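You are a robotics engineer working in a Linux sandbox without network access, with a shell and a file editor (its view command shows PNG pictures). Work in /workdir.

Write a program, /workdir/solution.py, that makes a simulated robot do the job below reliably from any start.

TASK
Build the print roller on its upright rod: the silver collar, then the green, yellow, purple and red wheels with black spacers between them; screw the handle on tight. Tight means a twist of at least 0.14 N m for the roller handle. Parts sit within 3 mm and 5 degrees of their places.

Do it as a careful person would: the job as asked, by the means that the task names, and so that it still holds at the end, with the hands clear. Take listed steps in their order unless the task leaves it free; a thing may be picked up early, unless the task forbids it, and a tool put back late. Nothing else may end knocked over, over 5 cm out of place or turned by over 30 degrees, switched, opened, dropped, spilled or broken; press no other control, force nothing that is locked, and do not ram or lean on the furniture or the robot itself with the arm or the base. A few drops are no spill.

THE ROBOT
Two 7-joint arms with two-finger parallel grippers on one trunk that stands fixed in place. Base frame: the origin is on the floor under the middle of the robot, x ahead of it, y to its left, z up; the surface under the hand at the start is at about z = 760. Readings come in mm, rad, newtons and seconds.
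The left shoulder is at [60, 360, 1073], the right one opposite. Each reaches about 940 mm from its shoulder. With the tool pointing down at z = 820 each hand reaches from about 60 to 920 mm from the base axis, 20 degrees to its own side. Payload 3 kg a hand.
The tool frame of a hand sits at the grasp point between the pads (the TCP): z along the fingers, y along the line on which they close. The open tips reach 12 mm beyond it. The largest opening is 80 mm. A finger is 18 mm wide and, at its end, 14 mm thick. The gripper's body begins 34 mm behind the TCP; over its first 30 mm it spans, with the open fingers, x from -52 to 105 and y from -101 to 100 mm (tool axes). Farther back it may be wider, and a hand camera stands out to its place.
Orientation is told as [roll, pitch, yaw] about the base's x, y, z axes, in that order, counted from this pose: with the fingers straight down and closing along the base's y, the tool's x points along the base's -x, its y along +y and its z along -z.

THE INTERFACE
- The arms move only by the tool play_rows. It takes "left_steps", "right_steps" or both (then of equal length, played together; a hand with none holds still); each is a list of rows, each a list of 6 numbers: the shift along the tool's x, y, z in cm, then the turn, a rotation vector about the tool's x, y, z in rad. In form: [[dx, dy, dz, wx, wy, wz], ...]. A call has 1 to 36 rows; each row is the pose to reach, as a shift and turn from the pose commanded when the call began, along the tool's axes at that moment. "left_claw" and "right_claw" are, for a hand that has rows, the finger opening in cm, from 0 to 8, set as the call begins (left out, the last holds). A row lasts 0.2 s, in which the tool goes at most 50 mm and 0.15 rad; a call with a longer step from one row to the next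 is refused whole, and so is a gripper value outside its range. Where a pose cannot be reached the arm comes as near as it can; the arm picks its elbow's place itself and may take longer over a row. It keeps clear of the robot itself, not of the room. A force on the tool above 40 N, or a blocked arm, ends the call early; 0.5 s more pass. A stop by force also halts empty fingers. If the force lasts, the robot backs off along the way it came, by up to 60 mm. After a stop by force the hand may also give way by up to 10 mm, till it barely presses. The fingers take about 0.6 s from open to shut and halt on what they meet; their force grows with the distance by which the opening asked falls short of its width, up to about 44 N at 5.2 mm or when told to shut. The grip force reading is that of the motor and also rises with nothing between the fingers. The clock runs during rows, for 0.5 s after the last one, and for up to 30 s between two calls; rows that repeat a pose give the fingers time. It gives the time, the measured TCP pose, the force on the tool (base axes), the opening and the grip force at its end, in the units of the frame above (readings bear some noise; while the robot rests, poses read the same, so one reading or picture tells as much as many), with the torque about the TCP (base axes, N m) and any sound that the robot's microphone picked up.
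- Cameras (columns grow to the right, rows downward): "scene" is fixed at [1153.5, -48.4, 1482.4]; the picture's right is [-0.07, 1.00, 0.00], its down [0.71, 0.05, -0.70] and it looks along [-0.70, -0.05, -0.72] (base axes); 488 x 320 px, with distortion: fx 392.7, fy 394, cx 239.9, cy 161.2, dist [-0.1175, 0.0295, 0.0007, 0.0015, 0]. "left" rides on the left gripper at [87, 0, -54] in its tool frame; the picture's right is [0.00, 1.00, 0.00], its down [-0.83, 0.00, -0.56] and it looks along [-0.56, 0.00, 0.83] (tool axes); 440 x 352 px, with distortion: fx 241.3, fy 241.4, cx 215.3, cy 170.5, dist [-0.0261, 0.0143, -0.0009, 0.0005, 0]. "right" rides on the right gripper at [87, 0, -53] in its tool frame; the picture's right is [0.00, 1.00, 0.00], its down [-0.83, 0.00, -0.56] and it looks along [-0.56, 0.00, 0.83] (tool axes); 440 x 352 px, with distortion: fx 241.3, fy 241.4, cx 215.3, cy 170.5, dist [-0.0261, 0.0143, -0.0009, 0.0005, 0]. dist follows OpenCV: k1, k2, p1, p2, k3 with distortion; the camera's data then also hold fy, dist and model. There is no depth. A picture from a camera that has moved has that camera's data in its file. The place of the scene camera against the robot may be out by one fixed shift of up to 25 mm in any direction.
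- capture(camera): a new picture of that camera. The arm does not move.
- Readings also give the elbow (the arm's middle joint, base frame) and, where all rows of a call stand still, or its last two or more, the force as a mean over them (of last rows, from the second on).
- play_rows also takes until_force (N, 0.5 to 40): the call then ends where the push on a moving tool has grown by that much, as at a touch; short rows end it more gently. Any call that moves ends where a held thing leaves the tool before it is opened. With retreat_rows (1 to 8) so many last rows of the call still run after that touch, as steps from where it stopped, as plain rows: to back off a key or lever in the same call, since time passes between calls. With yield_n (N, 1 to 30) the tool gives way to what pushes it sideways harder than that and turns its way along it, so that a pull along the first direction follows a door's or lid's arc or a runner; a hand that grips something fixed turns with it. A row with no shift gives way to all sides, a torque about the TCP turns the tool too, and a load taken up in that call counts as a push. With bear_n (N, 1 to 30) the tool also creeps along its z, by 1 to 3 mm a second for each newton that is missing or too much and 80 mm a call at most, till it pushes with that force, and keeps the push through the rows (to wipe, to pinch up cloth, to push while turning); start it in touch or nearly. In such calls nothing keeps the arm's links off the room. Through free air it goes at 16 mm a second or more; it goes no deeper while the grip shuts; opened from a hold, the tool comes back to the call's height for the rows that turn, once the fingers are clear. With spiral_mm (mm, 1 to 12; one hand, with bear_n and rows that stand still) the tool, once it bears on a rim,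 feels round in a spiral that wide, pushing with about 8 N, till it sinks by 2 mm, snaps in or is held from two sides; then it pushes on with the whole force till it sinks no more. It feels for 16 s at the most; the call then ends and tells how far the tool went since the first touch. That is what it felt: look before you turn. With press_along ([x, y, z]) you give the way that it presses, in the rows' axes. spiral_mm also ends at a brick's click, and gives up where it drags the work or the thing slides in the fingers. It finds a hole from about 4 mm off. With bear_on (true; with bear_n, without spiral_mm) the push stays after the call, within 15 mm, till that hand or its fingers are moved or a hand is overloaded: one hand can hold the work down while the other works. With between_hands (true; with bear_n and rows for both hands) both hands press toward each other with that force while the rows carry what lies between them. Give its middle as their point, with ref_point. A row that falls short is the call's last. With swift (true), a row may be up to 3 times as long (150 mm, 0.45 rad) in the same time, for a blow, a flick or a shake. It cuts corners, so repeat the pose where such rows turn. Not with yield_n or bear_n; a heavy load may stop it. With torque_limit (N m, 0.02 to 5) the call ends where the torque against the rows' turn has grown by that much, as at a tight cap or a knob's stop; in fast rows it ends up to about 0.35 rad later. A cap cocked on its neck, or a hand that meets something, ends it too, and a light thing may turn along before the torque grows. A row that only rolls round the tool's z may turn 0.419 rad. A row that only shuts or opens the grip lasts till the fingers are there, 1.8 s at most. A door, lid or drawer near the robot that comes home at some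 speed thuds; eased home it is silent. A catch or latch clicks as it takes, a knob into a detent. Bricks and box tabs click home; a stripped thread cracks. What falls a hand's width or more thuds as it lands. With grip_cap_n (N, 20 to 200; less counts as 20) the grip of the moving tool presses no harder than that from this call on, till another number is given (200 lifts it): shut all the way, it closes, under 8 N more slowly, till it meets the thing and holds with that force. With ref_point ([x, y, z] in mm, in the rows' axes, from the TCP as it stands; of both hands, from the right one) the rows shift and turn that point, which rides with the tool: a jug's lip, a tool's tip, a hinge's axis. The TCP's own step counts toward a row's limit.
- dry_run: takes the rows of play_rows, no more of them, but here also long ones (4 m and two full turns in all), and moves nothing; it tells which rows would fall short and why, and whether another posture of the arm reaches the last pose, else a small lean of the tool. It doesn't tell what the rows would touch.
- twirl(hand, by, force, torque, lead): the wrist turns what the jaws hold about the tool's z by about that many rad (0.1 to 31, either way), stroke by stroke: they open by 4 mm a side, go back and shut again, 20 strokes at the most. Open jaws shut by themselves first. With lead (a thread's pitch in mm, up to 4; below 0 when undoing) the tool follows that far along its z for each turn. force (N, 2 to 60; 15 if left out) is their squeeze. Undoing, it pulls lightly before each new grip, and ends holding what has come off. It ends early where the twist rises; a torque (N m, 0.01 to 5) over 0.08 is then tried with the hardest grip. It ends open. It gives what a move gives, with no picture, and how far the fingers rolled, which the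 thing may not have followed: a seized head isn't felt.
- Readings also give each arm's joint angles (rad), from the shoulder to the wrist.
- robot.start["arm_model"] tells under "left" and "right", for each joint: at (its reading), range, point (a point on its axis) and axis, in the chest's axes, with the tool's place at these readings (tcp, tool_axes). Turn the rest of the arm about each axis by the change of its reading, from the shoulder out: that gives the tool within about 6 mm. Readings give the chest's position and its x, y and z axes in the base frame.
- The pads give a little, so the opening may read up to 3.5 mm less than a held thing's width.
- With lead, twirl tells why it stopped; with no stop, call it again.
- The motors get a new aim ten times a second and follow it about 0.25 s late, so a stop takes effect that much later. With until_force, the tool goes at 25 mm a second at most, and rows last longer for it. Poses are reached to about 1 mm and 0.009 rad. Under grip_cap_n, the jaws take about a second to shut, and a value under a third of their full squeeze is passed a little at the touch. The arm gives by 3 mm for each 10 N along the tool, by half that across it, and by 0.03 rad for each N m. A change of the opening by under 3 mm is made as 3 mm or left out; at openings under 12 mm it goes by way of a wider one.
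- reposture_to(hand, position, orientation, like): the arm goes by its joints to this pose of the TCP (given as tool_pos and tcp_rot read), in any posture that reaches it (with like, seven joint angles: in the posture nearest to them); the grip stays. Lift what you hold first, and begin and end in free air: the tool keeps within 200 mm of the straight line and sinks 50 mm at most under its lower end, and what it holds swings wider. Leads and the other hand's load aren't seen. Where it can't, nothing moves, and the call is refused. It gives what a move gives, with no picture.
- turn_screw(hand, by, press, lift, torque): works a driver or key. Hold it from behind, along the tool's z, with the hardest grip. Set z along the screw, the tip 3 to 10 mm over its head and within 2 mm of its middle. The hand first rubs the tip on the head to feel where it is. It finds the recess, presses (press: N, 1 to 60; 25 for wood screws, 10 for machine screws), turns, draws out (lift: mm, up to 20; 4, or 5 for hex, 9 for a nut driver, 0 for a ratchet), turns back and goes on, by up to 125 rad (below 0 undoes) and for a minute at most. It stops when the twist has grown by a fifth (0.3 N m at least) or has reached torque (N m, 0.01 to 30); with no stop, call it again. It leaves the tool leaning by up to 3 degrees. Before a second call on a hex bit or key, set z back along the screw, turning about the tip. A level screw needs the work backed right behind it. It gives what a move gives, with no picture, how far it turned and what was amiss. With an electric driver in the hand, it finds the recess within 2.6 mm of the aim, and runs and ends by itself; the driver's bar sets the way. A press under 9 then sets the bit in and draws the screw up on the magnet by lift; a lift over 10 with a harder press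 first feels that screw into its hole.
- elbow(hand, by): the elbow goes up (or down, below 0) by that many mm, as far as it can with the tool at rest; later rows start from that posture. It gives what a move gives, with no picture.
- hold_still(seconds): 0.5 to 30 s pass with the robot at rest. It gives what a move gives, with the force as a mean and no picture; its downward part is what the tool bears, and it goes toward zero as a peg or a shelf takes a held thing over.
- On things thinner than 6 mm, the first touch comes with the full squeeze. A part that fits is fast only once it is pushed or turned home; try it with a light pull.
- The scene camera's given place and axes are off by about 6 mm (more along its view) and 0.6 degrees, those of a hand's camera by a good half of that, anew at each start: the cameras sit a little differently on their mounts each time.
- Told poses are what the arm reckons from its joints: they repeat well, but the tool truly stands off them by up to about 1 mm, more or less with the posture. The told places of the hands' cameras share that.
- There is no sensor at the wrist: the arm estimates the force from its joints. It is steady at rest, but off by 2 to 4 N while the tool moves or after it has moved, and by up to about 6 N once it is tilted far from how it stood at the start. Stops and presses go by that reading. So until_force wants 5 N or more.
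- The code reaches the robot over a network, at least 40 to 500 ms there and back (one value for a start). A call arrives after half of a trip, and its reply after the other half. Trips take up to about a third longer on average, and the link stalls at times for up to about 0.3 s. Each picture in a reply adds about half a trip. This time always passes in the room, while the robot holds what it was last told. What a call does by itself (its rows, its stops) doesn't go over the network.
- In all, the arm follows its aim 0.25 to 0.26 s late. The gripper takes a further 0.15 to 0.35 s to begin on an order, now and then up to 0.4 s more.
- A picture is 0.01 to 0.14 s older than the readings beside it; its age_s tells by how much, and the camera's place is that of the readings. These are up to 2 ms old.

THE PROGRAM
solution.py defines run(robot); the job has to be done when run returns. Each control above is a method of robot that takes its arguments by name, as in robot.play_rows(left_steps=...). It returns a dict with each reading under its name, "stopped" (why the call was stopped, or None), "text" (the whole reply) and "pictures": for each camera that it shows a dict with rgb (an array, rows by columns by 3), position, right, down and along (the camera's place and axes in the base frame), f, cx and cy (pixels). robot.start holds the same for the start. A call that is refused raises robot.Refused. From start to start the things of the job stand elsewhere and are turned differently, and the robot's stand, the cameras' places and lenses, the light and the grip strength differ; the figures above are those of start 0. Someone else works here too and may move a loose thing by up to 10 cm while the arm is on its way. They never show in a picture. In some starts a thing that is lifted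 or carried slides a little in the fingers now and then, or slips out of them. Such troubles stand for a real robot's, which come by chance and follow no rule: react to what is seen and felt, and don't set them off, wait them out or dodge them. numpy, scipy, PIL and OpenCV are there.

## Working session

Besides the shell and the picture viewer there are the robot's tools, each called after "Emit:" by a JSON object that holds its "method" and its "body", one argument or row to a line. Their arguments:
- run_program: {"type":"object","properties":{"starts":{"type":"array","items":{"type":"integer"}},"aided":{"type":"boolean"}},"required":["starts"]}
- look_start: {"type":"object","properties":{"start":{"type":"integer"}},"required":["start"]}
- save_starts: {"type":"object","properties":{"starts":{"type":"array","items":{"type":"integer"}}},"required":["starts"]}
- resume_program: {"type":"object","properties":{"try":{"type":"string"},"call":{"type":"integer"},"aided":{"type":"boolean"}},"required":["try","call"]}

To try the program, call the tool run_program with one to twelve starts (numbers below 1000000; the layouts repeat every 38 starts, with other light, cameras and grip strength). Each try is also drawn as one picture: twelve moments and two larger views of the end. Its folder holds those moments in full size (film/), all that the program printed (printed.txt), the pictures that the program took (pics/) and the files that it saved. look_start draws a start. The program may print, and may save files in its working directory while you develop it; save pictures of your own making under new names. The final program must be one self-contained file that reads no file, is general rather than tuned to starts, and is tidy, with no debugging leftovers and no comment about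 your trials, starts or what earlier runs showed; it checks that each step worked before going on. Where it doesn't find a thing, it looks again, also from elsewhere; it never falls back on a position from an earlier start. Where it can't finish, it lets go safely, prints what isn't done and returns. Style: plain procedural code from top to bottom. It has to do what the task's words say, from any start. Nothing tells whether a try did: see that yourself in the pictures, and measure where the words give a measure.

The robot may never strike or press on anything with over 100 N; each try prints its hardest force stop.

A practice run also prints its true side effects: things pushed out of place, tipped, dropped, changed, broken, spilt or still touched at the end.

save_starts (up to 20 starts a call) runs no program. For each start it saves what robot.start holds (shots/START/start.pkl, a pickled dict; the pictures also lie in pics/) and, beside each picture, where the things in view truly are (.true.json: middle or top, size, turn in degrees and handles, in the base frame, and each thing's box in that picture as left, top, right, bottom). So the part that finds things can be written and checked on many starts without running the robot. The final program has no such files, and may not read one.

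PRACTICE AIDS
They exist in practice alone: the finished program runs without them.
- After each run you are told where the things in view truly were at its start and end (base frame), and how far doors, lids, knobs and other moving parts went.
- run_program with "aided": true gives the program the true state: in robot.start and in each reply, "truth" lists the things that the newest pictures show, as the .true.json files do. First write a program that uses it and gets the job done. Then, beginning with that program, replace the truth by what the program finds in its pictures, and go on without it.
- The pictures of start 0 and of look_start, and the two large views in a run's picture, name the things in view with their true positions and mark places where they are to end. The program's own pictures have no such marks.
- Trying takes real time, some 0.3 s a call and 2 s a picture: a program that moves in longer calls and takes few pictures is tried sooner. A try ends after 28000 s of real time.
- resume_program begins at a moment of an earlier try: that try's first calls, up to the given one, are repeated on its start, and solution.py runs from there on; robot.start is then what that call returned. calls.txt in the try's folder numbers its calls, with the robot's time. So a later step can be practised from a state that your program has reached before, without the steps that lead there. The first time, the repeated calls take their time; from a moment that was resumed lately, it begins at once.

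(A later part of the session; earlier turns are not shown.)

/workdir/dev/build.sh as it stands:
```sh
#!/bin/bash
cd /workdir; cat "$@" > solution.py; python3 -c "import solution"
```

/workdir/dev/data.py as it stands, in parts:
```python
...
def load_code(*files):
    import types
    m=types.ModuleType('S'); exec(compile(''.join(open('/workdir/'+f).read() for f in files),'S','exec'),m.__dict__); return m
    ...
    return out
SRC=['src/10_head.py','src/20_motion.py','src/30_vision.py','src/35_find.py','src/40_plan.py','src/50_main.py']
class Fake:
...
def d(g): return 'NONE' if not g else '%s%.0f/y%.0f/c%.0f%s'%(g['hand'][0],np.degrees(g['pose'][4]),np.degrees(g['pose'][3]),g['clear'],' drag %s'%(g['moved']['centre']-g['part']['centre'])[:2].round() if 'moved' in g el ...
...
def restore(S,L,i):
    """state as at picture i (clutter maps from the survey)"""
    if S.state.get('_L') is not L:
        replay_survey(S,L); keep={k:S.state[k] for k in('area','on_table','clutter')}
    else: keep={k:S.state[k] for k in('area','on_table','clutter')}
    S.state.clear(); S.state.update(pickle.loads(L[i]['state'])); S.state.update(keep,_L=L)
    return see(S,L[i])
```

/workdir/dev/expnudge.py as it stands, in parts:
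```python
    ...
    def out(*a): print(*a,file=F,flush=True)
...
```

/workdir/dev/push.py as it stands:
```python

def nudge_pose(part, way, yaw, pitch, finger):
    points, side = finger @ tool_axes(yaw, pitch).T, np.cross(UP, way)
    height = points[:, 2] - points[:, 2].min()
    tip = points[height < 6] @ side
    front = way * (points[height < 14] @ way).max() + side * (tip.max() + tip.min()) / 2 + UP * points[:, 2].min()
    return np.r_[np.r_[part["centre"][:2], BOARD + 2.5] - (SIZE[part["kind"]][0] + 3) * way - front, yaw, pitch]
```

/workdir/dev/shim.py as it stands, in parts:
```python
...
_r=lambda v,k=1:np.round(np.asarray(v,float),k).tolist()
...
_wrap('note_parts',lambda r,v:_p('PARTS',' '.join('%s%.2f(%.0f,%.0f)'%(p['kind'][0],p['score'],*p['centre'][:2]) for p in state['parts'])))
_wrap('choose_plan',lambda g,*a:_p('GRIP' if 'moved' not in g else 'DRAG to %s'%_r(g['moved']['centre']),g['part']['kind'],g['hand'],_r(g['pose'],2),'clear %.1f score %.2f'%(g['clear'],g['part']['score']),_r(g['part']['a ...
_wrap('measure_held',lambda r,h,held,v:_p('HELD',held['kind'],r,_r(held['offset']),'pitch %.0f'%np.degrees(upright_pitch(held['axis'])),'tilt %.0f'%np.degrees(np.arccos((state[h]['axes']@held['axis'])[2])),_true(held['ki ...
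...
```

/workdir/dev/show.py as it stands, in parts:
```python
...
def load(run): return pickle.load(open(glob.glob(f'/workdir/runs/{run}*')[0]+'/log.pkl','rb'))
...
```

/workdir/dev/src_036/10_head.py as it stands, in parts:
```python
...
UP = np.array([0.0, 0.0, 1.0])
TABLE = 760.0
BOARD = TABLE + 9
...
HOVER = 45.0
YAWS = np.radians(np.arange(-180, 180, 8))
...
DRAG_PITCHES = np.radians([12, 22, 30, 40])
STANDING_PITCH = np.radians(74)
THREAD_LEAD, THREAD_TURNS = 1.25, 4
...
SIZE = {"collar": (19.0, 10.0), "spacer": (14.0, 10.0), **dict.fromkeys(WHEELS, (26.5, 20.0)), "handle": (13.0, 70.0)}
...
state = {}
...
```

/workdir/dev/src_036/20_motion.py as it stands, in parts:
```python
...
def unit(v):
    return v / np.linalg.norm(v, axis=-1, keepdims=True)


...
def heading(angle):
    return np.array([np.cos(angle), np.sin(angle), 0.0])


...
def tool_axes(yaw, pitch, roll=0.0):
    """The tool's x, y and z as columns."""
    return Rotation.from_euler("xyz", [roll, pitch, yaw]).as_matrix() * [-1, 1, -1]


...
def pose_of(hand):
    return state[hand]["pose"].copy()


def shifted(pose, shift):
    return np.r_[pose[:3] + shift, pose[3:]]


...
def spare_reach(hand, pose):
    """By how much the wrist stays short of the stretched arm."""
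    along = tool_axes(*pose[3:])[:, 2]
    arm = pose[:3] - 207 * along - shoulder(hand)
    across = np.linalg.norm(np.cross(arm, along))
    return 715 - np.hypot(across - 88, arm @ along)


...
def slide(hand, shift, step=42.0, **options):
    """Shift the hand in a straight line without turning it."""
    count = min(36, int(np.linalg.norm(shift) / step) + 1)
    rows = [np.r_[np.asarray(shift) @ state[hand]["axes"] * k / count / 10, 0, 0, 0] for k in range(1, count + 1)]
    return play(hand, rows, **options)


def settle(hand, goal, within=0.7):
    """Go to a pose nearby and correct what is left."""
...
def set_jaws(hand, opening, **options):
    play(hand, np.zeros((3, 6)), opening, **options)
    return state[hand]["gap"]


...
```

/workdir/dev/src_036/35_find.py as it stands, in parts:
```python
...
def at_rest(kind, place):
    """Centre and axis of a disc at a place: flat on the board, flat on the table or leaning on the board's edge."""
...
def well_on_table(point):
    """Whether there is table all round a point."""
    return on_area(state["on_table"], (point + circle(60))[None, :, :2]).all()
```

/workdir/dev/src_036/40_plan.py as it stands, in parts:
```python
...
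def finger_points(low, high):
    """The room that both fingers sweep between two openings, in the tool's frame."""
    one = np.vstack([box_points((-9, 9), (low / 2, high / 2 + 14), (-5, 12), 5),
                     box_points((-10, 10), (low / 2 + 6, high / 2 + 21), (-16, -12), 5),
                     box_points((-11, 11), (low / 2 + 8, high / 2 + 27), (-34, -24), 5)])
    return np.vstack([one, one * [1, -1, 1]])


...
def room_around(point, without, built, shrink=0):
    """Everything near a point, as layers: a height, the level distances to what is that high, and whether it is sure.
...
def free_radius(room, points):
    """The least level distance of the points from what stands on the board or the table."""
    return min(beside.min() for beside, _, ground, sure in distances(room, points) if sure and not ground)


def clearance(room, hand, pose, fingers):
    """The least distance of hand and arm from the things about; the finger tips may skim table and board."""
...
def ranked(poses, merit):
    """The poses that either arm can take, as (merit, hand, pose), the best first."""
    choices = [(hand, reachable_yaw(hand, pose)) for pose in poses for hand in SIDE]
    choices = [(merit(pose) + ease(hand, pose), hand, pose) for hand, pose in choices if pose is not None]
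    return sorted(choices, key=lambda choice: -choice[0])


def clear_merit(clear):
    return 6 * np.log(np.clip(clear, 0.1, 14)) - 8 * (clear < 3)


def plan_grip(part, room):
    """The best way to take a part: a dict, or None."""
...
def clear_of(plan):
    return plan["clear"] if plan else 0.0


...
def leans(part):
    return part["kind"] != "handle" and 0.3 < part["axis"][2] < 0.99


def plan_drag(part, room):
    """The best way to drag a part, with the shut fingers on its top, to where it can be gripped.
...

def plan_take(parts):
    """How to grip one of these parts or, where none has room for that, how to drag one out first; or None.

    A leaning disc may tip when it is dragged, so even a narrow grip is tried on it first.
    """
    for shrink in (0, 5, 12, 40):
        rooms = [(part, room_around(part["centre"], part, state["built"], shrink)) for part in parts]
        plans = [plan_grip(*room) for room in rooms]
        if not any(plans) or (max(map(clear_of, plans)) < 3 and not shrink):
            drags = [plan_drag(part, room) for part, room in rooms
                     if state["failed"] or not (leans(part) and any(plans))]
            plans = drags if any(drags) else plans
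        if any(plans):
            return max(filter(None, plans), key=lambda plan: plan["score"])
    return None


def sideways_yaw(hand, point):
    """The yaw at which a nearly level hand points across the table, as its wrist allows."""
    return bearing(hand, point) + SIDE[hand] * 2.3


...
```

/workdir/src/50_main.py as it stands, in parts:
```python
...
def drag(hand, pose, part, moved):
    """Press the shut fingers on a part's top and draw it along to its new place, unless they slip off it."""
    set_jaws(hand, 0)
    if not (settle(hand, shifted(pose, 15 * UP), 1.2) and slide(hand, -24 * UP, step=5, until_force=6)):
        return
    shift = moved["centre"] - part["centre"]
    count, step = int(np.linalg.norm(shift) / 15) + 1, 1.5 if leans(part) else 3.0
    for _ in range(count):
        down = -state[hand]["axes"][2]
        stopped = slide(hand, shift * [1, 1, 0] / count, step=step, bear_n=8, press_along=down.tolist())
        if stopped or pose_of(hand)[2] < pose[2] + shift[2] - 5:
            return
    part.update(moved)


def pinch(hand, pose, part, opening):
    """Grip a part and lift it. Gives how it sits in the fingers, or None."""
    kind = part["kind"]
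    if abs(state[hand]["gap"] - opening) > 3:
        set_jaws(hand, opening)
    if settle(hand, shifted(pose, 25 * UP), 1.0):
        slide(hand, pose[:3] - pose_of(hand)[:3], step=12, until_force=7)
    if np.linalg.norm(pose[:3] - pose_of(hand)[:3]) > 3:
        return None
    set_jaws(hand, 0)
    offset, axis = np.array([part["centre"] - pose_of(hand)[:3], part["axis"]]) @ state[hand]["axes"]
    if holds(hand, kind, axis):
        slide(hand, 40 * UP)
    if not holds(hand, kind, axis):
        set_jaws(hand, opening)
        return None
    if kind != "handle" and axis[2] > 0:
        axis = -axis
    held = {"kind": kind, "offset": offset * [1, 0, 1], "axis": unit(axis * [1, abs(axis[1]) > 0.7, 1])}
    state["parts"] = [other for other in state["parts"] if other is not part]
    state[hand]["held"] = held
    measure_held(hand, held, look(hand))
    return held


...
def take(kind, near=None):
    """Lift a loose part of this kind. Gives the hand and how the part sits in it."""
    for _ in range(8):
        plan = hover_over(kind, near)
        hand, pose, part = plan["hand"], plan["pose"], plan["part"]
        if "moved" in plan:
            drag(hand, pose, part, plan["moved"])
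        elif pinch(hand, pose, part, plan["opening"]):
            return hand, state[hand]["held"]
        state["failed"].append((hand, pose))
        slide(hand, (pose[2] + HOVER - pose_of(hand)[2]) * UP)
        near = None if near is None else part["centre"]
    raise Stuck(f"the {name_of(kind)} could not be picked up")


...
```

Emit:
{"method": "run_program", "body": {
  "starts": [101,25,78,40,93,55,2,63],
  "aided": true
}}

```text
start 101: the program ran to its end; ended at 410 s after 231 calls; force stops 0; side effects: none; picture: runs/038_start101/film.png
truly, at the start (base frame, mm): collar middle [701.0, -240.0, 774.0], turned 58.0 degrees; print wheel middle [777.0, -239.0, 779.0], turned -40.0 degrees; spacer ring middle [666.0, 228.0, 774.0], turned 175.0 degrees; print wheel middle [790.0, 150.0, 779.0], turned -90.0 degrees; spacer ring middle [736.0, -20.0, 774.0], turned 36.0 degrees; print wheel middle [811.0, -140.0, 779.0], turned -117.0 degrees; spacer ring middle [609.0, 51.0, 774.0], turned 86.0 degrees; print wheel middle [785.0, 60.0, 779.0], turned -90.0 degrees; roller handle middle [645.0, -131.0, 784.0], turned -173.0 degrees; roller rod middle [795.0, -50.0, 870.0], turned -90.0 degrees; roller work board middle [725.0, -50.0, 782.0], turned -90.0 degrees
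truly, at the end (base frame, mm): collar middle [701.0, -240.0, 774.0], turned 58.0 degrees; print wheel middle [777.0, -239.0, 779.0], turned -40.0 degrees; spacer ring middle [656.0, 161.0, 774.0], turned 162.0 degrees; print wheel middle [790.0, 150.0, 779.0], turned -90.0 degrees; spacer ring middle [736.0, -20.0, 774.0], turned 36.0 degrees; print wheel middle [811.0, -140.0, 779.0], turned -117.0 degrees; spacer ring middle [609.0, 51.0, 774.0], turned 86.0 degrees; print wheel middle [785.0, 60.0, 779.0], turned -90.0 degrees; roller handle middle [644.0, -127.0, 784.0], turned 109.0 degrees; roller work board middle [725.0, -50.0, 782.0], turned -90.0 degrees; roller rod middle [795.0, -50.0, 870.0], turned -90.0 degrees; bottle cap middle [920.0, 150.0, 766.0], turned -90.0 degrees; blank drawing sheet middle [945.0, 335.0, 760.0], its own corners [[864.0, 434.0, 760.0], [879.0, 225.0, 760.0], [1026.0, 235.0, 760.0], [1012.0, 445.0, 760.0]], 100% lying open; grass painting middle [961.0, -51.0, 760.0], its own corners [[887.0, 53.0, 760.0], [890.0, -158.0, 760.0], [1038.0, -155.0, 760.0], [1037.0, 55.0, 760.0]], 100% lying open; mixing cup middle [932.0, -136.0, 775.0], turned -90.0 degrees; wide flat paintbrush middle [913.0, -170.0, 794.0], turned 65.0 degrees

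start 25: the program ran to its end; ended at 454 s after 239 calls; force stops 0; side effects: none; picture: runs/038_start25/film.png
truly, at the start (base frame, mm): collar middle [701.0, -240.0, 774.0], turned 58.0 degrees; print wheel middle [777.0, -239.0, 779.0], turned -40.0 degrees; spacer ring middle [666.0, 228.0, 774.0], turned 175.0 degrees; print wheel middle [790.0, 150.0, 779.0], turned -90.0 degrees; spacer ring middle [736.0, -20.0, 774.0], turned 36.0 degrees; print wheel middle [811.0, -140.0, 779.0], turned -117.0 degrees; spacer ring middle [609.0, 51.0, 774.0], turned 86.0 degrees; print wheel middle [785.0, 60.0, 779.0], turned -90.0 degrees; roller handle middle [645.0, -131.0, 784.0], turned -173.0 degrees; roller rod middle [795.0, -50.0, 870.0], turned -90.0 degrees; roller work board middle [725.0, -50.0, 782.0], turned -90.0 degrees; wide flat paintbrush middle [913.0, -170.0, 794.0], turned 65.0 degrees; mixing cup middle [932.0, -136.0, 775.0], turned -90.0 degrees
truly, at the end (base frame, mm): collar middle [701.0, -240.0, 774.0], turned 58.0 degrees; print wheel middle [777.0, -239.0, 779.0], turned -40.0 degrees; spacer ring middle [656.0, 158.0, 774.0], turned 158.0 degrees; print wheel middle [790.0, 150.0, 779.0], turned -90.0 degrees; spacer ring middle [736.0, -20.0, 774.0], turned 36.0 degrees; print wheel middle [811.0, -140.0, 779.0], turned -117.0 degrees; spacer ring middle [609.0, 51.0, 774.0], turned 86.0 degrees; print wheel middle [785.0, 60.0, 779.0], turned -90.0 degrees; roller handle middle [645.0, -135.0, 784.0], turned -95.0 degrees; roller work board middle [725.0, -50.0, 782.0], turned -90.0 degrees; roller rod middle [795.0, -50.0, 870.0], turned -90.0 degrees; bottle cap middle [920.0, 150.0, 766.0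], turned -90.0 degrees; paint jar lid middle [990.0, 165.0, 765.0], turned -70.0 degrees; blank drawing sheet middle [945.0, 335.0, 760.0], its own corners [[864.0, 434.0, 760.0], [879.0, 225.0, 760.0], [1026.0, 235.0, 760.0], [1012.0, 445.0, 760.0]], 100% lying open; grass painting middle [961.0, -51.0, 760.0], its own corners [[887.0, 53.0, 760.0], [890.0, -158.0, 760.0], [1038.0, -155.0, 760.0], [1037.0, 55.0, 760.0]], 100% lying open; violet paint jar middle [955.0, -67.0, 779.0], turned -98.0 degrees

start 78: the program ran to its end; ended at 415 s after 224 calls; force stops 0; side effects: none; picture: runs/038_start78/film.png
truly, at the start (base frame, mm): collar middle [702.0, -245.0, 774.0], turned 116.0 degrees; print wheel middle [795.0, -250.0, 779.0], turned -90.0 degrees; spacer ring middle [660.0, 173.0, 774.0], turned 72.0 degrees; print wheel middle [801.0, 199.0, 779.0], turned -107.0 degrees; spacer ring middle [684.0, -118.0, 774.0], turned 31.0 degrees; print wheel middle [795.0, -160.0, 779.0], turned -90.0 degrees; spacer ring middle [724.0, 221.0, 774.0], turned 88.0 degrees; print wheel middle [797.0, 51.0, 779.0], turned -13.0 degrees; roller handle middle [665.0, -172.0, 784.0], turned 62.0 degrees
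truly, at the end (base frame, mm): collar middle [702.0, -245.0, 774.0], turned 116.0 degrees; print wheel middle [795.0, -250.0, 779.0], turned -90.0 degrees; spacer ring middle [659.0, 99.0, 774.0], turned 67.0 degrees; print wheel middle [801.0, 199.0, 779.0], turned -107.0 degrees; spacer ring middle [684.0, -118.0, 774.0], turned 31.0 degrees; print wheel middle [795.0, -160.0, 779.0], turned -90.0 degrees; spacer ring middle [724.0, 221.0, 774.0], turned 88.0 degrees; print wheel middle [797.0, 51.0, 779.0], turned -13.0 degrees; roller handle middle [668.0, -174.0, 784.0], turned -13.0 degrees; roller work board middle [725.0, -50.0, 782.0], turned -90.0 degrees; roller rod middle [795.0, -50.0, 870.0], turned -90.0 degrees; bottle cap middle [920.0, 150.0, 766.0], turned -90.0 degrees; grass painting middle [961.0, -51.0, 760.0], its own corners [[887.0, 53.0, 760.0], [890.0, -158.0, 760.0], [1038.0, -155.0, 760.0], [1037.0, 55.0, 760.0]], 100% lying open; mixing cup middle [932.0, -136.0, 775.0], turned -90.0 degrees; wide flat paintbrush middle [913.0, -170.0, 794.0], turned 65.0 degrees; blank drawing sheet middle [945.0, 335.0, 760.0], its own corners [[864.0, 434.0, 760.0], [879.0, 225.0, 760.0], [1026.0, 235.0, 760.0], [1012.0, 445.0, 760.0]], 100% lying open

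start 40: the program ran to its end; ended at 396 s after 226 calls; force stops 0; side effects: none; picture: runs/038_start40/film.png
truly, at the start (base frame, mm): collar middle [702.0, -245.0, 774.0], turned 116.0 degrees; print wheel middle [795.0, -250.0, 779.0], turned -90.0 degrees; spacer ring middle [660.0, 173.0, 774.0], turned 72.0 degrees; print wheel middle [801.0, 199.0, 779.0], turned -107.0 degrees; spacer ring middle [684.0, -118.0, 774.0], turned 31.0 degrees; print wheel middle [795.0, -160.0, 779.0], turned -90.0 degrees; spacer ring middle [724.0, 221.0, 774.0], turned 88.0 degrees; print wheel middle [797.0, 51.0, 779.0], turned -13.0 degrees; roller handle middle [665.0, -172.0, 784.0], turned 62.0 degrees
truly, at the end (base frame, mm): collar middle [702.0, -245.0, 774.0], turned 116.0 degrees; print wheel middle [795.0, -250.0, 779.0], turned -90.0 degrees; spacer ring middle [656.0, 100.0, 774.0], turned 63.0 degrees; print wheel middle [801.0, 199.0, 779.0], turned -107.0 degrees; spacer ring middle [684.0, -118.0, 774.0], turned 31.0 degrees; print wheel middle [795.0, -160.0, 779.0], turned -90.0 degrees; spacer ring middle [724.0, 221.0, 774.0], turned 88.0 degrees; print wheel middle [797.0, 51.0, 779.0], turned -13.0 degrees; roller handle middle [661.0, -170.0, 784.0], turned 140.0 degrees; roller rod middle [795.0, -50.0, 870.0], turned -90.0 degrees; roller work board middle [725.0, -50.0, 782.0], turned -90.0 degrees; bottle cap middle [920.0, 150.0, 766.0], turned -90.0 degrees; violet paint jar middle [955.0, -67.0, 779.0], turned -98.0 degrees; paint jar lid middle [990.0, 165.0, 765.0], turned -70.0 degrees; grass painting middle [961.0, -51.0, 760.0], its own corners [[887.0, 53.0, 760.0], [890.0, -158.0, 760.0],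 [1038.0, -155.0, 760.0], [1037.0, 55.0, 760.0]], 100% lying open; wide flat paintbrush middle [913.0, -170.0, 794.0], turned 65.0 degrees

start 93: the program ran to its end; ended at 447 s after 222 calls; force stops 0; side effects: none; picture: runs/038_start93/film.png
truly, at the start (base frame, mm): collar middle [728.0, -88.0, 774.0], turned 10.0 degrees; print wheel middle [795.0, -100.0, 779.0], turned -90.0 degrees; spacer ring middle [648.0, 125.0, 774.0], turned -164.0 degrees; print wheel middle [800.0, 335.0, 779.0], turned 169.0 degrees; spacer ring middle [740.0, 273.0, 774.0], turned -108.0 degrees; print wheel middle [804.0, -19.0, 779.0], turned -56.0 degrees; spacer ring middle [637.0, 48.0, 774.0], turned -159.0 degrees; print wheel middle [797.0, 203.0, 779.0], turned 100.0 degrees; roller handle middle [723.0, -187.0, 781.0], turned -56.0 degrees; roller rod middle [795.0, 100.0, 870.0], turned -90.0 degrees; roller work board middle [725.0, 100.0, 782.0], turned -90.0 degrees
truly, at the end (base frame, mm): collar middle [728.0, -88.0, 774.0], turned 10.0 degrees; print wheel middle [795.0, -100.0, 779.0], turned -90.0 degrees; spacer ring middle [648.0, 125.0, 774.0], turned -164.0 degrees; print wheel middle [800.0, 335.0, 779.0], turned 169.0 degrees; spacer ring middle [657.0, 269.0, 774.0], turned -130.0 degrees; print wheel middle [804.0, -19.0, 779.0], turned -56.0 degrees; spacer ring middle [637.0, 48.0, 774.0], turned -159.0 degrees; print wheel middle [797.0, 203.0, 779.0], turned 100.0 degrees; roller handle middle [723.0, -187.0, 780.0], turned -56.0 degrees; roller work board middle [725.0, 100.0, 782.0], turned -90.0 degrees; roller rod middle [795.0, 100.0, 870.0], turned -90.0 degrees; bottle cap middle [920.0, 300.0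, 766.0], turned -90.0 degrees; paint jar lid middle [990.0, 315.0, 765.0], turned -70.0 degrees; violet paint jar middle [955.0, 83.0, 779.0], turned -98.0 degrees; grass painting middle [961.0, 99.0, 760.0], its own corners [[887.0, 203.0, 760.0], [890.0, -8.0, 760.0], [1038.0, -5.0, 760.0], [1037.0, 205.0, 760.0]], 100% lying open; blank drawing sheet middle [945.0, 485.0, 760.0], its own corners [[864.0, 584.0, 760.0], [879.0, 375.0, 760.0], [1026.0, 385.0, 760.0], [1012.0, 595.0, 760.0]], 100% lying open

start 55: the program ran to its end; ended at 428 s after 232 calls; force stops 0; side effects: none; picture: runs/038_start55/film.png
truly, at the start (base frame, mm): collar middle [728.0, -88.0, 774.0], turned 10.0 degrees; print wheel middle [795.0, -100.0, 779.0], turned -90.0 degrees; spacer ring middle [648.0, 125.0, 774.0], turned -164.0 degrees; print wheel middle [800.0, 335.0, 779.0], turned 169.0 degrees; spacer ring middle [740.0, 273.0, 774.0], turned -108.0 degrees; print wheel middle [804.0, -19.0, 779.0], turned -56.0 degrees; spacer ring middle [637.0, 48.0, 774.0], turned -159.0 degrees; print wheel middle [797.0, 203.0, 779.0], turned 100.0 degrees; roller handle middle [723.0, -187.0, 781.0], turned -56.0 degrees; roller rod middle [795.0, 100.0, 870.0], turned -90.0 degrees; roller work board middle [725.0, 100.0, 782.0], turned -90.0 degrees; bottle cap middle [920.0, 300.0, 766.0], turned -90.0 degrees
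truly, at the end (base frame, mm): collar middle [728.0, -88.0, 774.0], turned 10.0 degrees; print wheel middle [795.0, -100.0, 779.0], turned -90.0 degrees; spacer ring middle [648.0, 125.0, 774.0], turned -164.0 degrees; print wheel middle [800.0, 335.0, 779.0], turned 169.0 degrees; spacer ring middle [657.0, 268.0, 774.0], turned -104.0 degrees; print wheel middle [804.0, -19.0, 779.0], turned -56.0 degrees; spacer ring middle [637.0, 48.0, 774.0], turned -159.0 degrees; print wheel middle [797.0, 203.0, 779.0], turned 100.0 degrees; roller handle middle [723.0, -187.0, 780.0], turned -56.0 degrees; roller work board middle [725.0, 100.0, 782.0], turned -90.0 degrees; roller rod middle [795.0, 100.0, 870.0], turned -90.0 degrees; bottle cap middle [920.0, 300.0, 766.0], turned -90.0 degrees; paint jar lid middle [990.0, 315.0, 765.0], turned -70.0 degrees; violet paint jar middle [955.0, 83.0, 779.0], turned -98.0 degrees; grass painting middle [961.0, 99.0, 760.0], its own corners [[887.0, 203.0, 760.0], [890.0, -8.0, 760.0], [1038.0, -5.0, 760.0], [1037.0, 205.0, 760.0]], 100% lying open; blank drawing sheet middle [945.0, 485.0, 760.0], its own corners [[864.0, 584.0, 760.0], [879.0, 375.0, 760.0], [1026.0, 385.0, 760.0], [1012.0, 595.0, 760.0]], 100% lying open

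start 2: the program ran to its end; ended at 403 s after 220 calls; force stops 1, the hardest at 40 N; side effects: none; picture: runs/038_start2/film.png
truly, at the start (base frame, mm): collar middle [702.0, -245.0, 774.0], turned 116.0 degrees; print wheel middle [795.0, -250.0, 779.0], turned -90.0 degrees; spacer ring middle [660.0, 173.0, 774.0], turned 72.0 degrees; print wheel middle [801.0, 199.0, 779.0], turned -107.0 degrees; spacer ring middle [684.0, -118.0, 774.0], turned 31.0 degrees; print wheel middle [795.0, -160.0, 779.0], turned -90.0 degrees; spacer ring middle [724.0, 221.0, 774.0], turned 88.0 degrees; print wheel middle [797.0, 51.0, 779.0], turned -13.0 degrees; roller handle middle [665.0, -172.0, 784.0], turned 62.0 degrees; roller rod middle [795.0, -50.0, 870.0], turned -90.0 degrees; roller work board middle [725.0, -50.0, 782.0], turned -90.0 degrees
truly, at the end (base frame, mm): collar middle [702.0, -245.0, 774.0], turned 116.0 degrees; print wheel middle [795.0, -250.0, 779.0], turned -90.0 degrees; spacer ring middle [657.0, 100.0, 774.0], turned 60.0 degrees; print wheel middle [801.0, 199.0, 779.0], turned -107.0 degrees; spacer ring middle [684.0, -118.0, 774.0], turned 31.0 degrees; print wheel middle [795.0, -160.0, 779.0], turned -90.0 degrees; spacer ring middle [724.0, 221.0, 774.0], turned 88.0 degrees; print wheel middle [797.0, 51.0, 779.0], turned -13.0 degrees; roller handle middle [668.0, -174.0, 784.0], turned -13.0 degrees; roller work board middle [725.0, -50.0, 782.0], turned -90.0 degrees; roller rod middle [795.0, -50.0, 870.0], turned -90.0 degrees; bottle cap middle [920.0, 150.0, 766.0], turned -90.0 degrees; paint jar lid middle [990.0, 165.0, 765.0], turned -70.0 degrees; violet paint jar middle [955.0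, -67.0, 779.0], turned -98.0 degrees; grass painting middle [961.0, -51.0, 760.0], its own corners [[887.0, 53.0, 760.0], [890.0, -158.0, 760.0], [1038.0, -155.0, 760.0], [1037.0, 55.0, 760.0]], 100% lying open; mixing cup middle [932.0, -136.0, 775.0], turned -90.0 degrees

start 63: the program ran to its end; ended at 514 s after 239 calls; force stops 0; side effects: none; picture: runs/038_start63/film.png
truly, at the start (base frame, mm): collar middle [701.0, -240.0, 774.0], turned 58.0 degrees; print wheel middle [777.0, -239.0, 779.0], turned -40.0 degrees; spacer ring middle [666.0, 228.0, 774.0], turned 175.0 degrees; print wheel middle [790.0, 150.0, 779.0], turned -90.0 degrees; spacer ring middle [736.0, -20.0, 774.0], turned 36.0 degrees; print wheel middle [811.0, -140.0, 779.0], turned -117.0 degrees; spacer ring middle [609.0, 51.0, 774.0], turned 86.0 degrees; print wheel middle [785.0, 60.0, 779.0], turned -90.0 degrees; roller handle middle [645.0, -131.0, 784.0], turned -173.0 degrees; roller rod middle [795.0, -50.0, 870.0], turned -90.0 degrees; roller work board middle [725.0, -50.0, 782.0], turned -90.0 degrees
truly, at the end (base frame, mm): collar middle [701.0, -240.0, 774.0], turned 58.0 degrees; print wheel middle [777.0, -239.0, 779.0], turned -40.0 degrees; spacer ring middle [666.0, 228.0, 774.0], turned 175.0 degrees; print wheel middle [790.0, 150.0, 779.0], turned -90.0 degrees; spacer ring middle [736.0, -20.0, 774.0], turned 36.0 degrees; print wheel middle [811.0, -140.0, 779.0], turned -117.0 degrees; spacer ring middle [657.0, 99.0, 774.0], turned 91.0 degrees; print wheel middle [785.0, 60.0, 779.0], turned -90.0 degrees; roller handle middle [645.0, -135.0, 784.0], turned -95.0 degrees; roller work board middle [725.0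, -50.0, 782.0], turned -90.0 degrees; roller rod middle [795.0, -50.0, 870.0], turned -90.0 degrees; bottle cap middle [920.0, 150.0, 766.0], turned -90.0 degrees; violet paint jar middle [955.0, -67.0, 779.0], turned -98.0 degrees; grass painting middle [961.0, -50.0, 760.0], its own corners [[887.0, 53.0, 760.0], [890.0, -158.0, 760.0], [1038.0, -154.0, 760.0], [1037.0, 55.0, 760.0]], 100% lying open; mixing cup middle [932.0, -136.0, 775.0], turned -90.0 degrees; wide flat paintbrush middle [913.0, -170.0, 794.0], turned 65.0 degrees
```

```bash
cd /workdir; cp dev/final_036.py solution.py; python3 - <<'E'
import glob,json,collections,numpy as np
rows=[]
for f in sorted(glob.glob('runs/038_*/exp.txt')):
    for l in open(f):
        if l.startswith('{'):
            r=json.loads(l); r['run']=f.split('start')[1].split('/')[0]; rows.append(r)
        elif not l.startswith('spot'): print(f,l.strip())
rows2=[r for r in rows if r['tilt']>5]
print(len(rows),len(rows2),collections.Counter(r['res'][:50] for r in rows2))
for key in('skew','D','step','pitch'):
    print(key,{v:dict(collections.Counter('flat' if r['tilt2']<5 or r['tilt2']>175 else 'rim' if r['tilt2']>80 else 'lean' for r in rows2 if r[key]==v)) for v in sorted({r[key] for r in rows2})})
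print('max went',np.abs([r['went'] for r in rows2]).max(0), 'median',np.median([r['went'] for r in rows2],0))
for r in rows:
    if r['res']!='ok' or 5<r['tilt2']<175 or abs(r['went'][1])>15: print(r['run'],r['skew'],r['way'],r['pitch'],r['D'],r['step'],r['tilt'],r['res'][:60],r['went'],r['tilt2'])
E
```

```text
96 95 Counter({'ok': 95})
skew {-30: {'flat': 17}, 0: {'flat': 59}, 30: {'flat': 19}}
D {20: {'flat': 50}, 28: {'flat': 45}}
step {1.5: {'flat': 51}, 3.0: {'flat': 44}}
pitch {22: {'flat': 30}, 30: {'flat': 28}, 40: {'flat': 37}}
max went [14.  7.  6.] median [-9.  0. -6.]
```

```bash
cd /workdir; cat > /tmp/t1.py <<'E'
import sys,time; sys.path.insert(0,'/workdir/dev')
from data import *
S=load_code(*SRC,'dev/push.py')
for run,st,i in(('037',47,8),):
    L=pickle.load(open(f'/workdir/runs/{run}_start{st}/log.pkl','rb'))
    restore(S,L,i); rod=S.state['rod']; S.state['failed']=[]
    for p in S.state['parts']:
        if p['kind']=='spacer' and S.leans(p) and p['centre'][0]>rod[0]:
            p['centre']=np.array([699.,48,771])
            room=S.room_around(p['centre'],p,S.state['built'],5)
            for skew in(30,-30,45,-45,60,-60):
              for aside in(6,12):
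                way=S.heading(np.radians(skew)); out=[]; D=3+aside/3+10/np.cos(np.radians(skew)); side=np.cross(S.UP,way)
                for sg in(1,-1):
                  for op,k,finger in [(0,0,S.finger_points(0,0))]+[(50,k,f) for k,f in enumerate(np.split(S.finger_points(50,50),2))]:
                    f=S.finger_points(op,op)
                    for m,h,P in S.ranked([S.shifted(S.nudge_pose(p,way,y,q,finger),sg*aside*side) for y in S.YAWS for q in np.radians([12,22,30,40,50])],lambda q:0):
                        c=S.clearance(room,h,P,f)
                        if c>1:
                            c=min(c,S.clearance(room,h,S.shifted(P,45*S.UP),f),S.clearance(room,h,S.shifted(P,D*way),f))
                            if c>1: out.append((round(float(c),1),h[0],sg*aside,op,k,round(np.degrees(P[3])),round(np.degrees(P[4]))))
                out.sort(key=lambda o:-o[0]); print('  skew',skew,aside,len(out),out[:4],flush=True)
E
python3 /tmp/t1.py
```

```text
  skew 30 6 0 []
  skew 30 12 0 []
  skew -30 6 0 []
  skew -30 12 0 []
  skew 45 6 0 []
  skew 45 12 1 [(2.0, 'r', -12, 50, 1, -60, 30)]
  skew -45 6 0 []
  skew -45 12 3 [(1.8, 'l', 12, 50, 0, 36, 30), (1.8, 'l', 12, 50, 0, 28, 30), (1.2, 'l', 12, 50, 0, 44, 30)]
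  skew 60 6 1 [(1.8, 'r', -6, 50, 1, -60, 30)]
  skew 60 12 5 [(3.1, 'r', -12, 0, 0, -60, 40), (3.1, 'r', -12, 0, 0, -52, 40), (2.7, 'l', -12, 0, 0, 28, 30), (1.9, 'r', -12, 0, 0, -44, 40)]
  skew -60 6 3 [(2.6, 'l', 6, 50, 0, 36, 30), (1.8, 'l', 6, 50, 0, 44, 30), (1.2, 'l', 6, 50, 1, 4, 30)]
  skew -60 12 4 [(3.9, 'l', 12, 50, 1, 4, 30), (2.7, 'l', 12, 0, 0, 68, 30), (2.2, 'l', 12, 50, 0, 36, 30), (1.3, 'l', 12, 0, 0, 68, 40)]
```

```bash
cd /workdir; python3 - <<'E'
p='src/40_plan.py'; s=open(p).read()
a=s.index('def plan_take(parts):'); b=s.index('def sideways_yaw')
s=s[:a]+'''def nudge_pose(part, way, yaw, pitch):
    """The pose in which one of the open fingers hangs just behind a disc, a little higher than the board."""
    axes, side = tool_axes(yaw, pitch), np.cross(UP, way)
    finger = np.split(finger_points(NUDGE_OPENING, NUDGE_OPENING), 2)[int(axes[:, 1] @ way > 0)] @ axes.T
    height = finger[:, 2] - finger[:, 2].min()
    tip = finger[height < 6] @ side
    front = way * (finger[height < 14] @ way).max() + side * (tip.max() + tip.min()) / 2 + UP * finger[:, 2].min()
    return np.r_[np.r_[part["centre"][:2], BOARD + 2.5] - (SIZE[part["kind"]][0] + 3) * way - front, yaw, pitch]


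def plan_nudge(part, room):
    """The best way to push a leaning disc off the board's edge, so that it lies flat where it can be got at."""
    radius, fingers = SIZE[part["kind"]][0], finger_points(NUDGE_OPENING, NUDGE_OPENING)
    for skew in (0.0, -0.5, 0.5):
        way = heading(np.arctan2(part["axis"][1], part["axis"][0]) + skew)
        centre, axis = at_rest(part["kind"], part["centre"] + (radius - 2) * way)
        moved, push, plans = {**part, "centre": centre, "axis": axis}, (radius + 8) * way, []
        if not well_on_table(centre) or free_radius(room, centre[None]) < radius:
            continue
        poses = [nudge_pose(part, way, yaw, pitch) for yaw in YAWS if abs(heading(yaw) @ way) < 0.7
                 for pitch in DRAG_PITCHES[1:]]
        for merit, hand, pose in ranked(poses, lambda pose: 0.0):
            clear = min(clearance(room, hand, shifted(pose, along * push + up * UP), fingers)
                        for along in (0, 1) for up in (0, HOVER))
            if clear > 3 and spare_reach(hand, shifted(pose, push)) > 8:
                plans.append({"part": part, "hand": hand, "pose": pose, "opening": NUDGE_OPENING, "clear": clear,
                              "score": merit + clear_merit(clear), "moved": moved, "push": push})
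        if plans and (clear_of(plan_grip(moved, room)) > 3 or plan_drag(moved, room)):
            return max(plans, key=lambda plan: plan["score"])
    return None


def plan_move_out(part, room, grippable):
    """How to get a part out of a tight spot. A leaning disc may tip when it is dragged, so that comes last."""
    if not leans(part):
        return plan_drag(part, room)
    return plan_nudge(part, room) or (None if grippable and not state["failed"] else plan_drag(part, room))


def plan_take(parts):
    """How to grip one of these parts or, where none has room for that, how to move one out first; or None."""
    for shrink in (0, 5, 12, 40):
        rooms = [(part, room_around(part["centre"], part, state["built"], shrink)) for part in parts]
        plans = [plan_grip(*room) for room in rooms]
        if not any(plans) or (max(map(clear_of, plans)) < 3 and not shrink):
            moves = [plan_move_out(*room, any(plans)) for room in rooms]
            plans = moves if any(moves) else plans
        if any(plans):
            return max(filter(None, plans), key=lambda plan: plan["score"])
    return None


'''+s[b:]
open(p,'w').write(s)

p='src/10_head.py'; s=open(p).read()
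s=s.replace("STANDING_PITCH = ","NUDGE_OPENING = 50.0\nSTANDING_PITCH = ",1); open(p,'w').write(s)

p='src/50_main.py'; s=open(p).read()
old=s[s.index('def pinch(hand'):s.index('    set_jaws(hand, 0)\n    offset, axis')]
new='''def lower_to(hand, pose, opening):
    """Go gently down to a pose with the fingers so far open. Tells whether the hand got there."""
    if abs(state[hand]["gap"] - opening) > 3:
        set_jaws(hand, opening)
    if settle(hand, shifted(pose, 25 * UP), 1.0):
        slide(hand, pose[:3] - pose_of(hand)[:3], step=12, until_force=7)
    return np.linalg.norm(pose[:3] - pose_of(hand)[:3]) <= 3


def nudge(hand, pose, part, moved, push):
    """Lower a finger behind a leaning disc and push it off the board's edge."""
    if lower_to(hand, pose, NUDGE_OPENING) and not slide(hand, push, step=3, until_force=8):
        part.update(moved)


def pinch(hand, pose, part, opening):
    """Grip a part and lift it. Gives how it sits in the fingers, or None."""
    kind = part["kind"]
    if not lower_to(hand, pose, opening):
        return None
'''
s=s.replace(old,new)
s=s.replace('''        if "moved" in plan:
            drag(''','''        if "push" in plan:
            nudge(hand, pose, part, plan["moved"], plan["push"])
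        elif "moved" in plan:
            drag(''')
open(p,'w').write(s)
p='dev/shim.py'; s=open(p).read()
s=s.replace("'DRAG to %s'%_r(","('NUDGE to %s' if 'push' in g else 'DRAG to %s')%_r("); open(p,'w').write(s)
E
awk 'length>120' src/*.py; cat > /tmp/t2.py <<'E'
import sys,time; sys.path.insert(0,'/workdir/dev')
from data import *
S=load_code(*SRC)
for run,st in(('037',90),('037',52),('035',128),('035',166),('037',47),('029',60),('035',136),('035',95),('035',133)):
    L=pickle.load(open(f'/workdir/runs/{run}_start{st}/log.pkl','rb'))
    i=next(i for i,l in enumerate(L) if 'survey' not in l['tag'])
    restore(S,L,i); rod=S.state['rod']; S.state['failed']=[]
    for p in S.state['parts']:
        if S.leans(p) and p['kind']=='spacer' and p['centre'][0]>rod[0]:
            t=time.time(); g=S.plan_take([p]); t=time.time()-t
            print(st,p['centre'].round(),'take',d(g),'NUDGE' if 'push' in g else '','%.0fs'%t,flush=True)
E
python3 /tmp/t2.py
```

```text
90 [748. 105. 772.] take l30/y76/c10 drag [12. -0.] NUDGE 3s
52 [748. 104. 771.] take l22/y76/c5 drag [58. 56.]  3s
128 [745. 109. 773.] take l22/y76/c3 drag [40. 69.]  2s
166 [751. 105. 772.] take l30/y68/c4 drag [12.  0.] NUDGE 8s
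47 [697.  47. 771.] take l40/y68/c4 drag [40. 69.]  11s
60 [697. -51. 773.] take r24/y-12/c3  2s
136 [696. -51. 773.] take r24/y-12/c3  2s
95 [750.  42. 771.] take l0/y-180/c3  1s
133 [752.  46. 770.] take l0/y-180/c3  2s
```

```bash
cd /workdir; cat > /tmp/t4.py <<'E'
import sys,time; sys.path.insert(0,'/workdir/dev')
from data import *
S=load_code(*SRC)
for run,st in(('037',52),('035',128),('037',90)):
    L=pickle.load(open(f'/workdir/runs/{run}_start{st}/log.pkl','rb'))
    i=next(i for i,l in enumerate(L) if 'survey' not in l['tag'])
    restore(S,L,i); rod=S.state['rod']; S.state['failed']=[]
    for p in S.state['parts']:
        if S.leans(p) and p['kind']=='spacer' and p['centre'][0]>rod[0]:
          for sh in(0,5,12):
            room=S.room_around(p['centre'],p,[],sh); way=S.unit(p['axis']*[1,1,0]); c,a=S.at_rest('spacer',p['centre']+12*way); m={**p,'centre':c,'axis':a}
            pg=S.plan_grip; S.plan_grip=lambda *a:{'clear':9}; n=S.plan_nudge(p,room); S.plan_grip=pg
            print(st,sh,'nudge',d(n),'| then',c.round(),a.round(2),'grip',d(S.plan_grip(m,room)),'drag',d(S.plan_drag(m,room)),'| lean drag',d(S.plan_drag(p,room)),flush=True)
E
python3 /tmp/t4.py
```

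```text
52 0 nudge NONE | then [760. 103. 765.] [0. 0. 1.] grip NONE drag l22/y68/c4 drag [40. 69.] | lean drag l22/y76/c5 drag [58. 56.]
52 5 nudge l22/y76/c7 drag [10. -7.] | then [760. 103. 765.] [0. 0. 1.] grip NONE drag l22/y68/c4 drag [40. 69.] | lean drag l22/y76/c5 drag [58. 56.]
52 12 nudge l30/y76/c13 drag [12. -1.] | then [760. 103. 765.] [0. 0. 1.] grip NONE drag l30/y76/c11 drag [40. 69.] | lean drag l22/y76/c5 drag [58. 56.]
128 0 nudge NONE | then [757. 109. 769.] [0.34 0.   0.94] grip NONE drag NONE | lean drag l22/y76/c3 drag [40. 69.]
128 5 nudge NONE | then [757. 109. 769.] [0.34 0.   0.94] grip NONE drag l22/y76/c4 drag [40. 69.] | lean drag l22/y76/c5 drag [58. 56.]
128 12 nudge l30/y76/c13 drag [12. -0.] | then [757. 109. 769.] [0.34 0.   0.94] grip NONE drag l22/y68/c11 drag [40. 69.] | lean drag l22/y76/c9 drag [58. 56.]
90 0 nudge l30/y76/c10 drag [12. -0.] | then [760. 105. 765.] [0. 0. 1.] grip NONE drag l30/y76/c11 drag [36. 35.] | lean drag l30/y76/c14 drag [44. 23.]
90 5 nudge l30/y76/c12 drag [12. -0.] | then [760. 105. 765.] [0. 0. 1.] grip NONE drag l22/y68/c4 drag [40. 69.] | lean drag l22/y68/c5 drag [40. 69.]
90 12 nudge l30/y76/c13 drag [12. -0.] | then [760. 105. 765.] [0. 0. 1.] grip NONE drag l30/y76/c10 drag [40. 69.] | lean drag l30/y76/c11 drag [40. 69.]
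```

```bash
cd /workdir; python3 - <<'E'
p='src/40_plan.py'; s=open(p).read()
a=s.index('def nudge_pose'); b=s.index('def sideways_yaw')
s=s[:a]+'''def nudge_pose(part, way, yaw, pitch, opening):
    """The pose in which one of the open fingers hangs just behind a disc, a little higher than the board."""
    axes, side = tool_axes(yaw, pitch), np.cross(UP, way)
    finger = np.split(finger_points(opening, opening), 2)[int(axes[:, 1] @ way > 0)] @ axes.T
    height = finger[:, 2] - finger[:, 2].min()
    tip = finger[height < 6] @ side
    front = way * (finger[height < 14] @ way).max() + side * (tip.max() + tip.min()) / 2 + UP * finger[:, 2].min()
    return np.r_[np.r_[part["centre"][:2], BOARD + 2.5] - (SIZE[part["kind"]][0] + 3) * way - front, yaw, pitch]


def plan_nudge(part, room):
    """The best way to push a leaning disc off the board's edge, so that it lies flat where it can be got at."""
    radius, length = SIZE[part["kind"]]
    opening = 2 * radius + 16
    fingers = finger_points(opening, opening)
    for skew in (0.0, -0.5, 0.5):
        way = heading(np.arctan2(part["axis"][1], part["axis"][0]) + skew)
        centre = np.r_[(part["centre"] + (radius - 2) * way)[:2], TABLE + length / 2]
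        moved, push, plans = {**part, "centre": centre, "axis": UP}, (radius + 8) * way, []
        if not well_on_table(centre) or free_radius(room, centre[None]) < radius:
            continue
        poses = [nudge_pose(part, way, yaw, pitch, opening) for yaw in YAWS if abs(heading(yaw) @ way) < 0.7
                 for pitch in DRAG_PITCHES[1:]]
        for merit, hand, pose in ranked(poses, lambda pose: 0.0):
            clear = min(clearance(room, hand, shifted(pose, along * push + up * UP), fingers)
                        for along in (0, 1) for up in (0, HOVER))
            if clear > 3 and spare_reach(hand, shifted(pose, push)) > 8:
                plans.append({"part": part, "hand": hand, "pose": pose, "opening": opening, "clear": clear,
                              "score": merit + clear_merit(clear), "moved": moved, "push": push})
        if plans and (clear_of(plan_grip(moved, room)) > 3 or plan_drag(moved, room)):
            return max(plans, key=lambda plan: plan["score"])
    return None


def plan_take(parts):
    """How to grip one of these parts or, where none has room for that, how to move one out first; or None.

    A leaning disc may catch or tip when it is dragged, so that is the last resort.
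    """
    for last_resort, shrink in [(False, by) for by in (0, 5, 12)] + [(True, by) for by in (0, 5, 12, 40)]:
        rooms = [(part, room_around(part["centre"], part, state["built"], shrink)) for part in parts]
        plans = [plan_grip(*room) for room in rooms]
        if not any(plans) or (max(map(clear_of, plans)) < 3 and not shrink):
            moves = [plan_nudge(part, room) for part, room in rooms if leans(part)]
            moves += [plan_drag(part, room) for part, room in rooms
                      if not leans(part) or last_resort or len(state["failed"]) > 2]
            plans = moves if any(moves) else plans
        if any(plans):
            return max(filter(None, plans), key=lambda plan: plan["score"])
    return None


'''+s[b:]
open(p,'w').write(s)
p='src/10_head.py'; s=open(p).read()
s=s.replace("NUDGE_OPENING = 50.0\n",""); open(p,'w').write(s)
p='src/50_main.py'; s=open(p).read()
s=s.replace('''def nudge(hand, pose, part, moved, push):
    """Lower a finger behind a leaning disc and push it off the board's edge."""
    if lower_to(hand, pose, NUDGE_OPENING) and not slide(hand, push, step=3, until_force=8):
        part.update(moved)
''','''def nudge(hand, plan):
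    """Lower a finger behind a leaning disc and push it off the board's edge."""
    if lower_to(hand, plan["pose"], plan["opening"]) and not slide(hand, plan["push"], step=3, until_force=8):
        plan["part"].update(plan["moved"])
''').replace('nudge(hand, pose, part, plan["moved"], plan["push"])','nudge(hand, plan)')
open(p,'w').write(s)
E
awk 'length>120' src/*.py; grep -n NUDGE src/*.py; python3 /tmp/t2.py
```

```text
90 [748. 105. 772.] take l30/y76/c11 drag [12. -0.] NUDGE 4s
52 [748. 104. 771.] take l22/y76/c4 drag [10. -7.] NUDGE 6s
128 [745. 109. 773.] take l30/y76/c13 drag [12. -0.] NUDGE 8s
166 [751. 105. 772.] take l30/y76/c3 drag [12.  0.] NUDGE 7s
47 [697.  47. 771.] take l40/y68/c4 drag [40. 69.]  23s
60 [697. -51. 773.] take r24/y-12/c3  2s
136 [696. -51. 773.] take r24/y-12/c3  2s
95 [750.  42. 771.] take l0/y-180/c3  1s
133 [752.  46. 770.] take l0/y-180/c3  2s
```

```bash
cd /workdir; dev/build.sh src/*.py dev/shim.py; cp -r src dev/src_039
```

```text
(no output)
```

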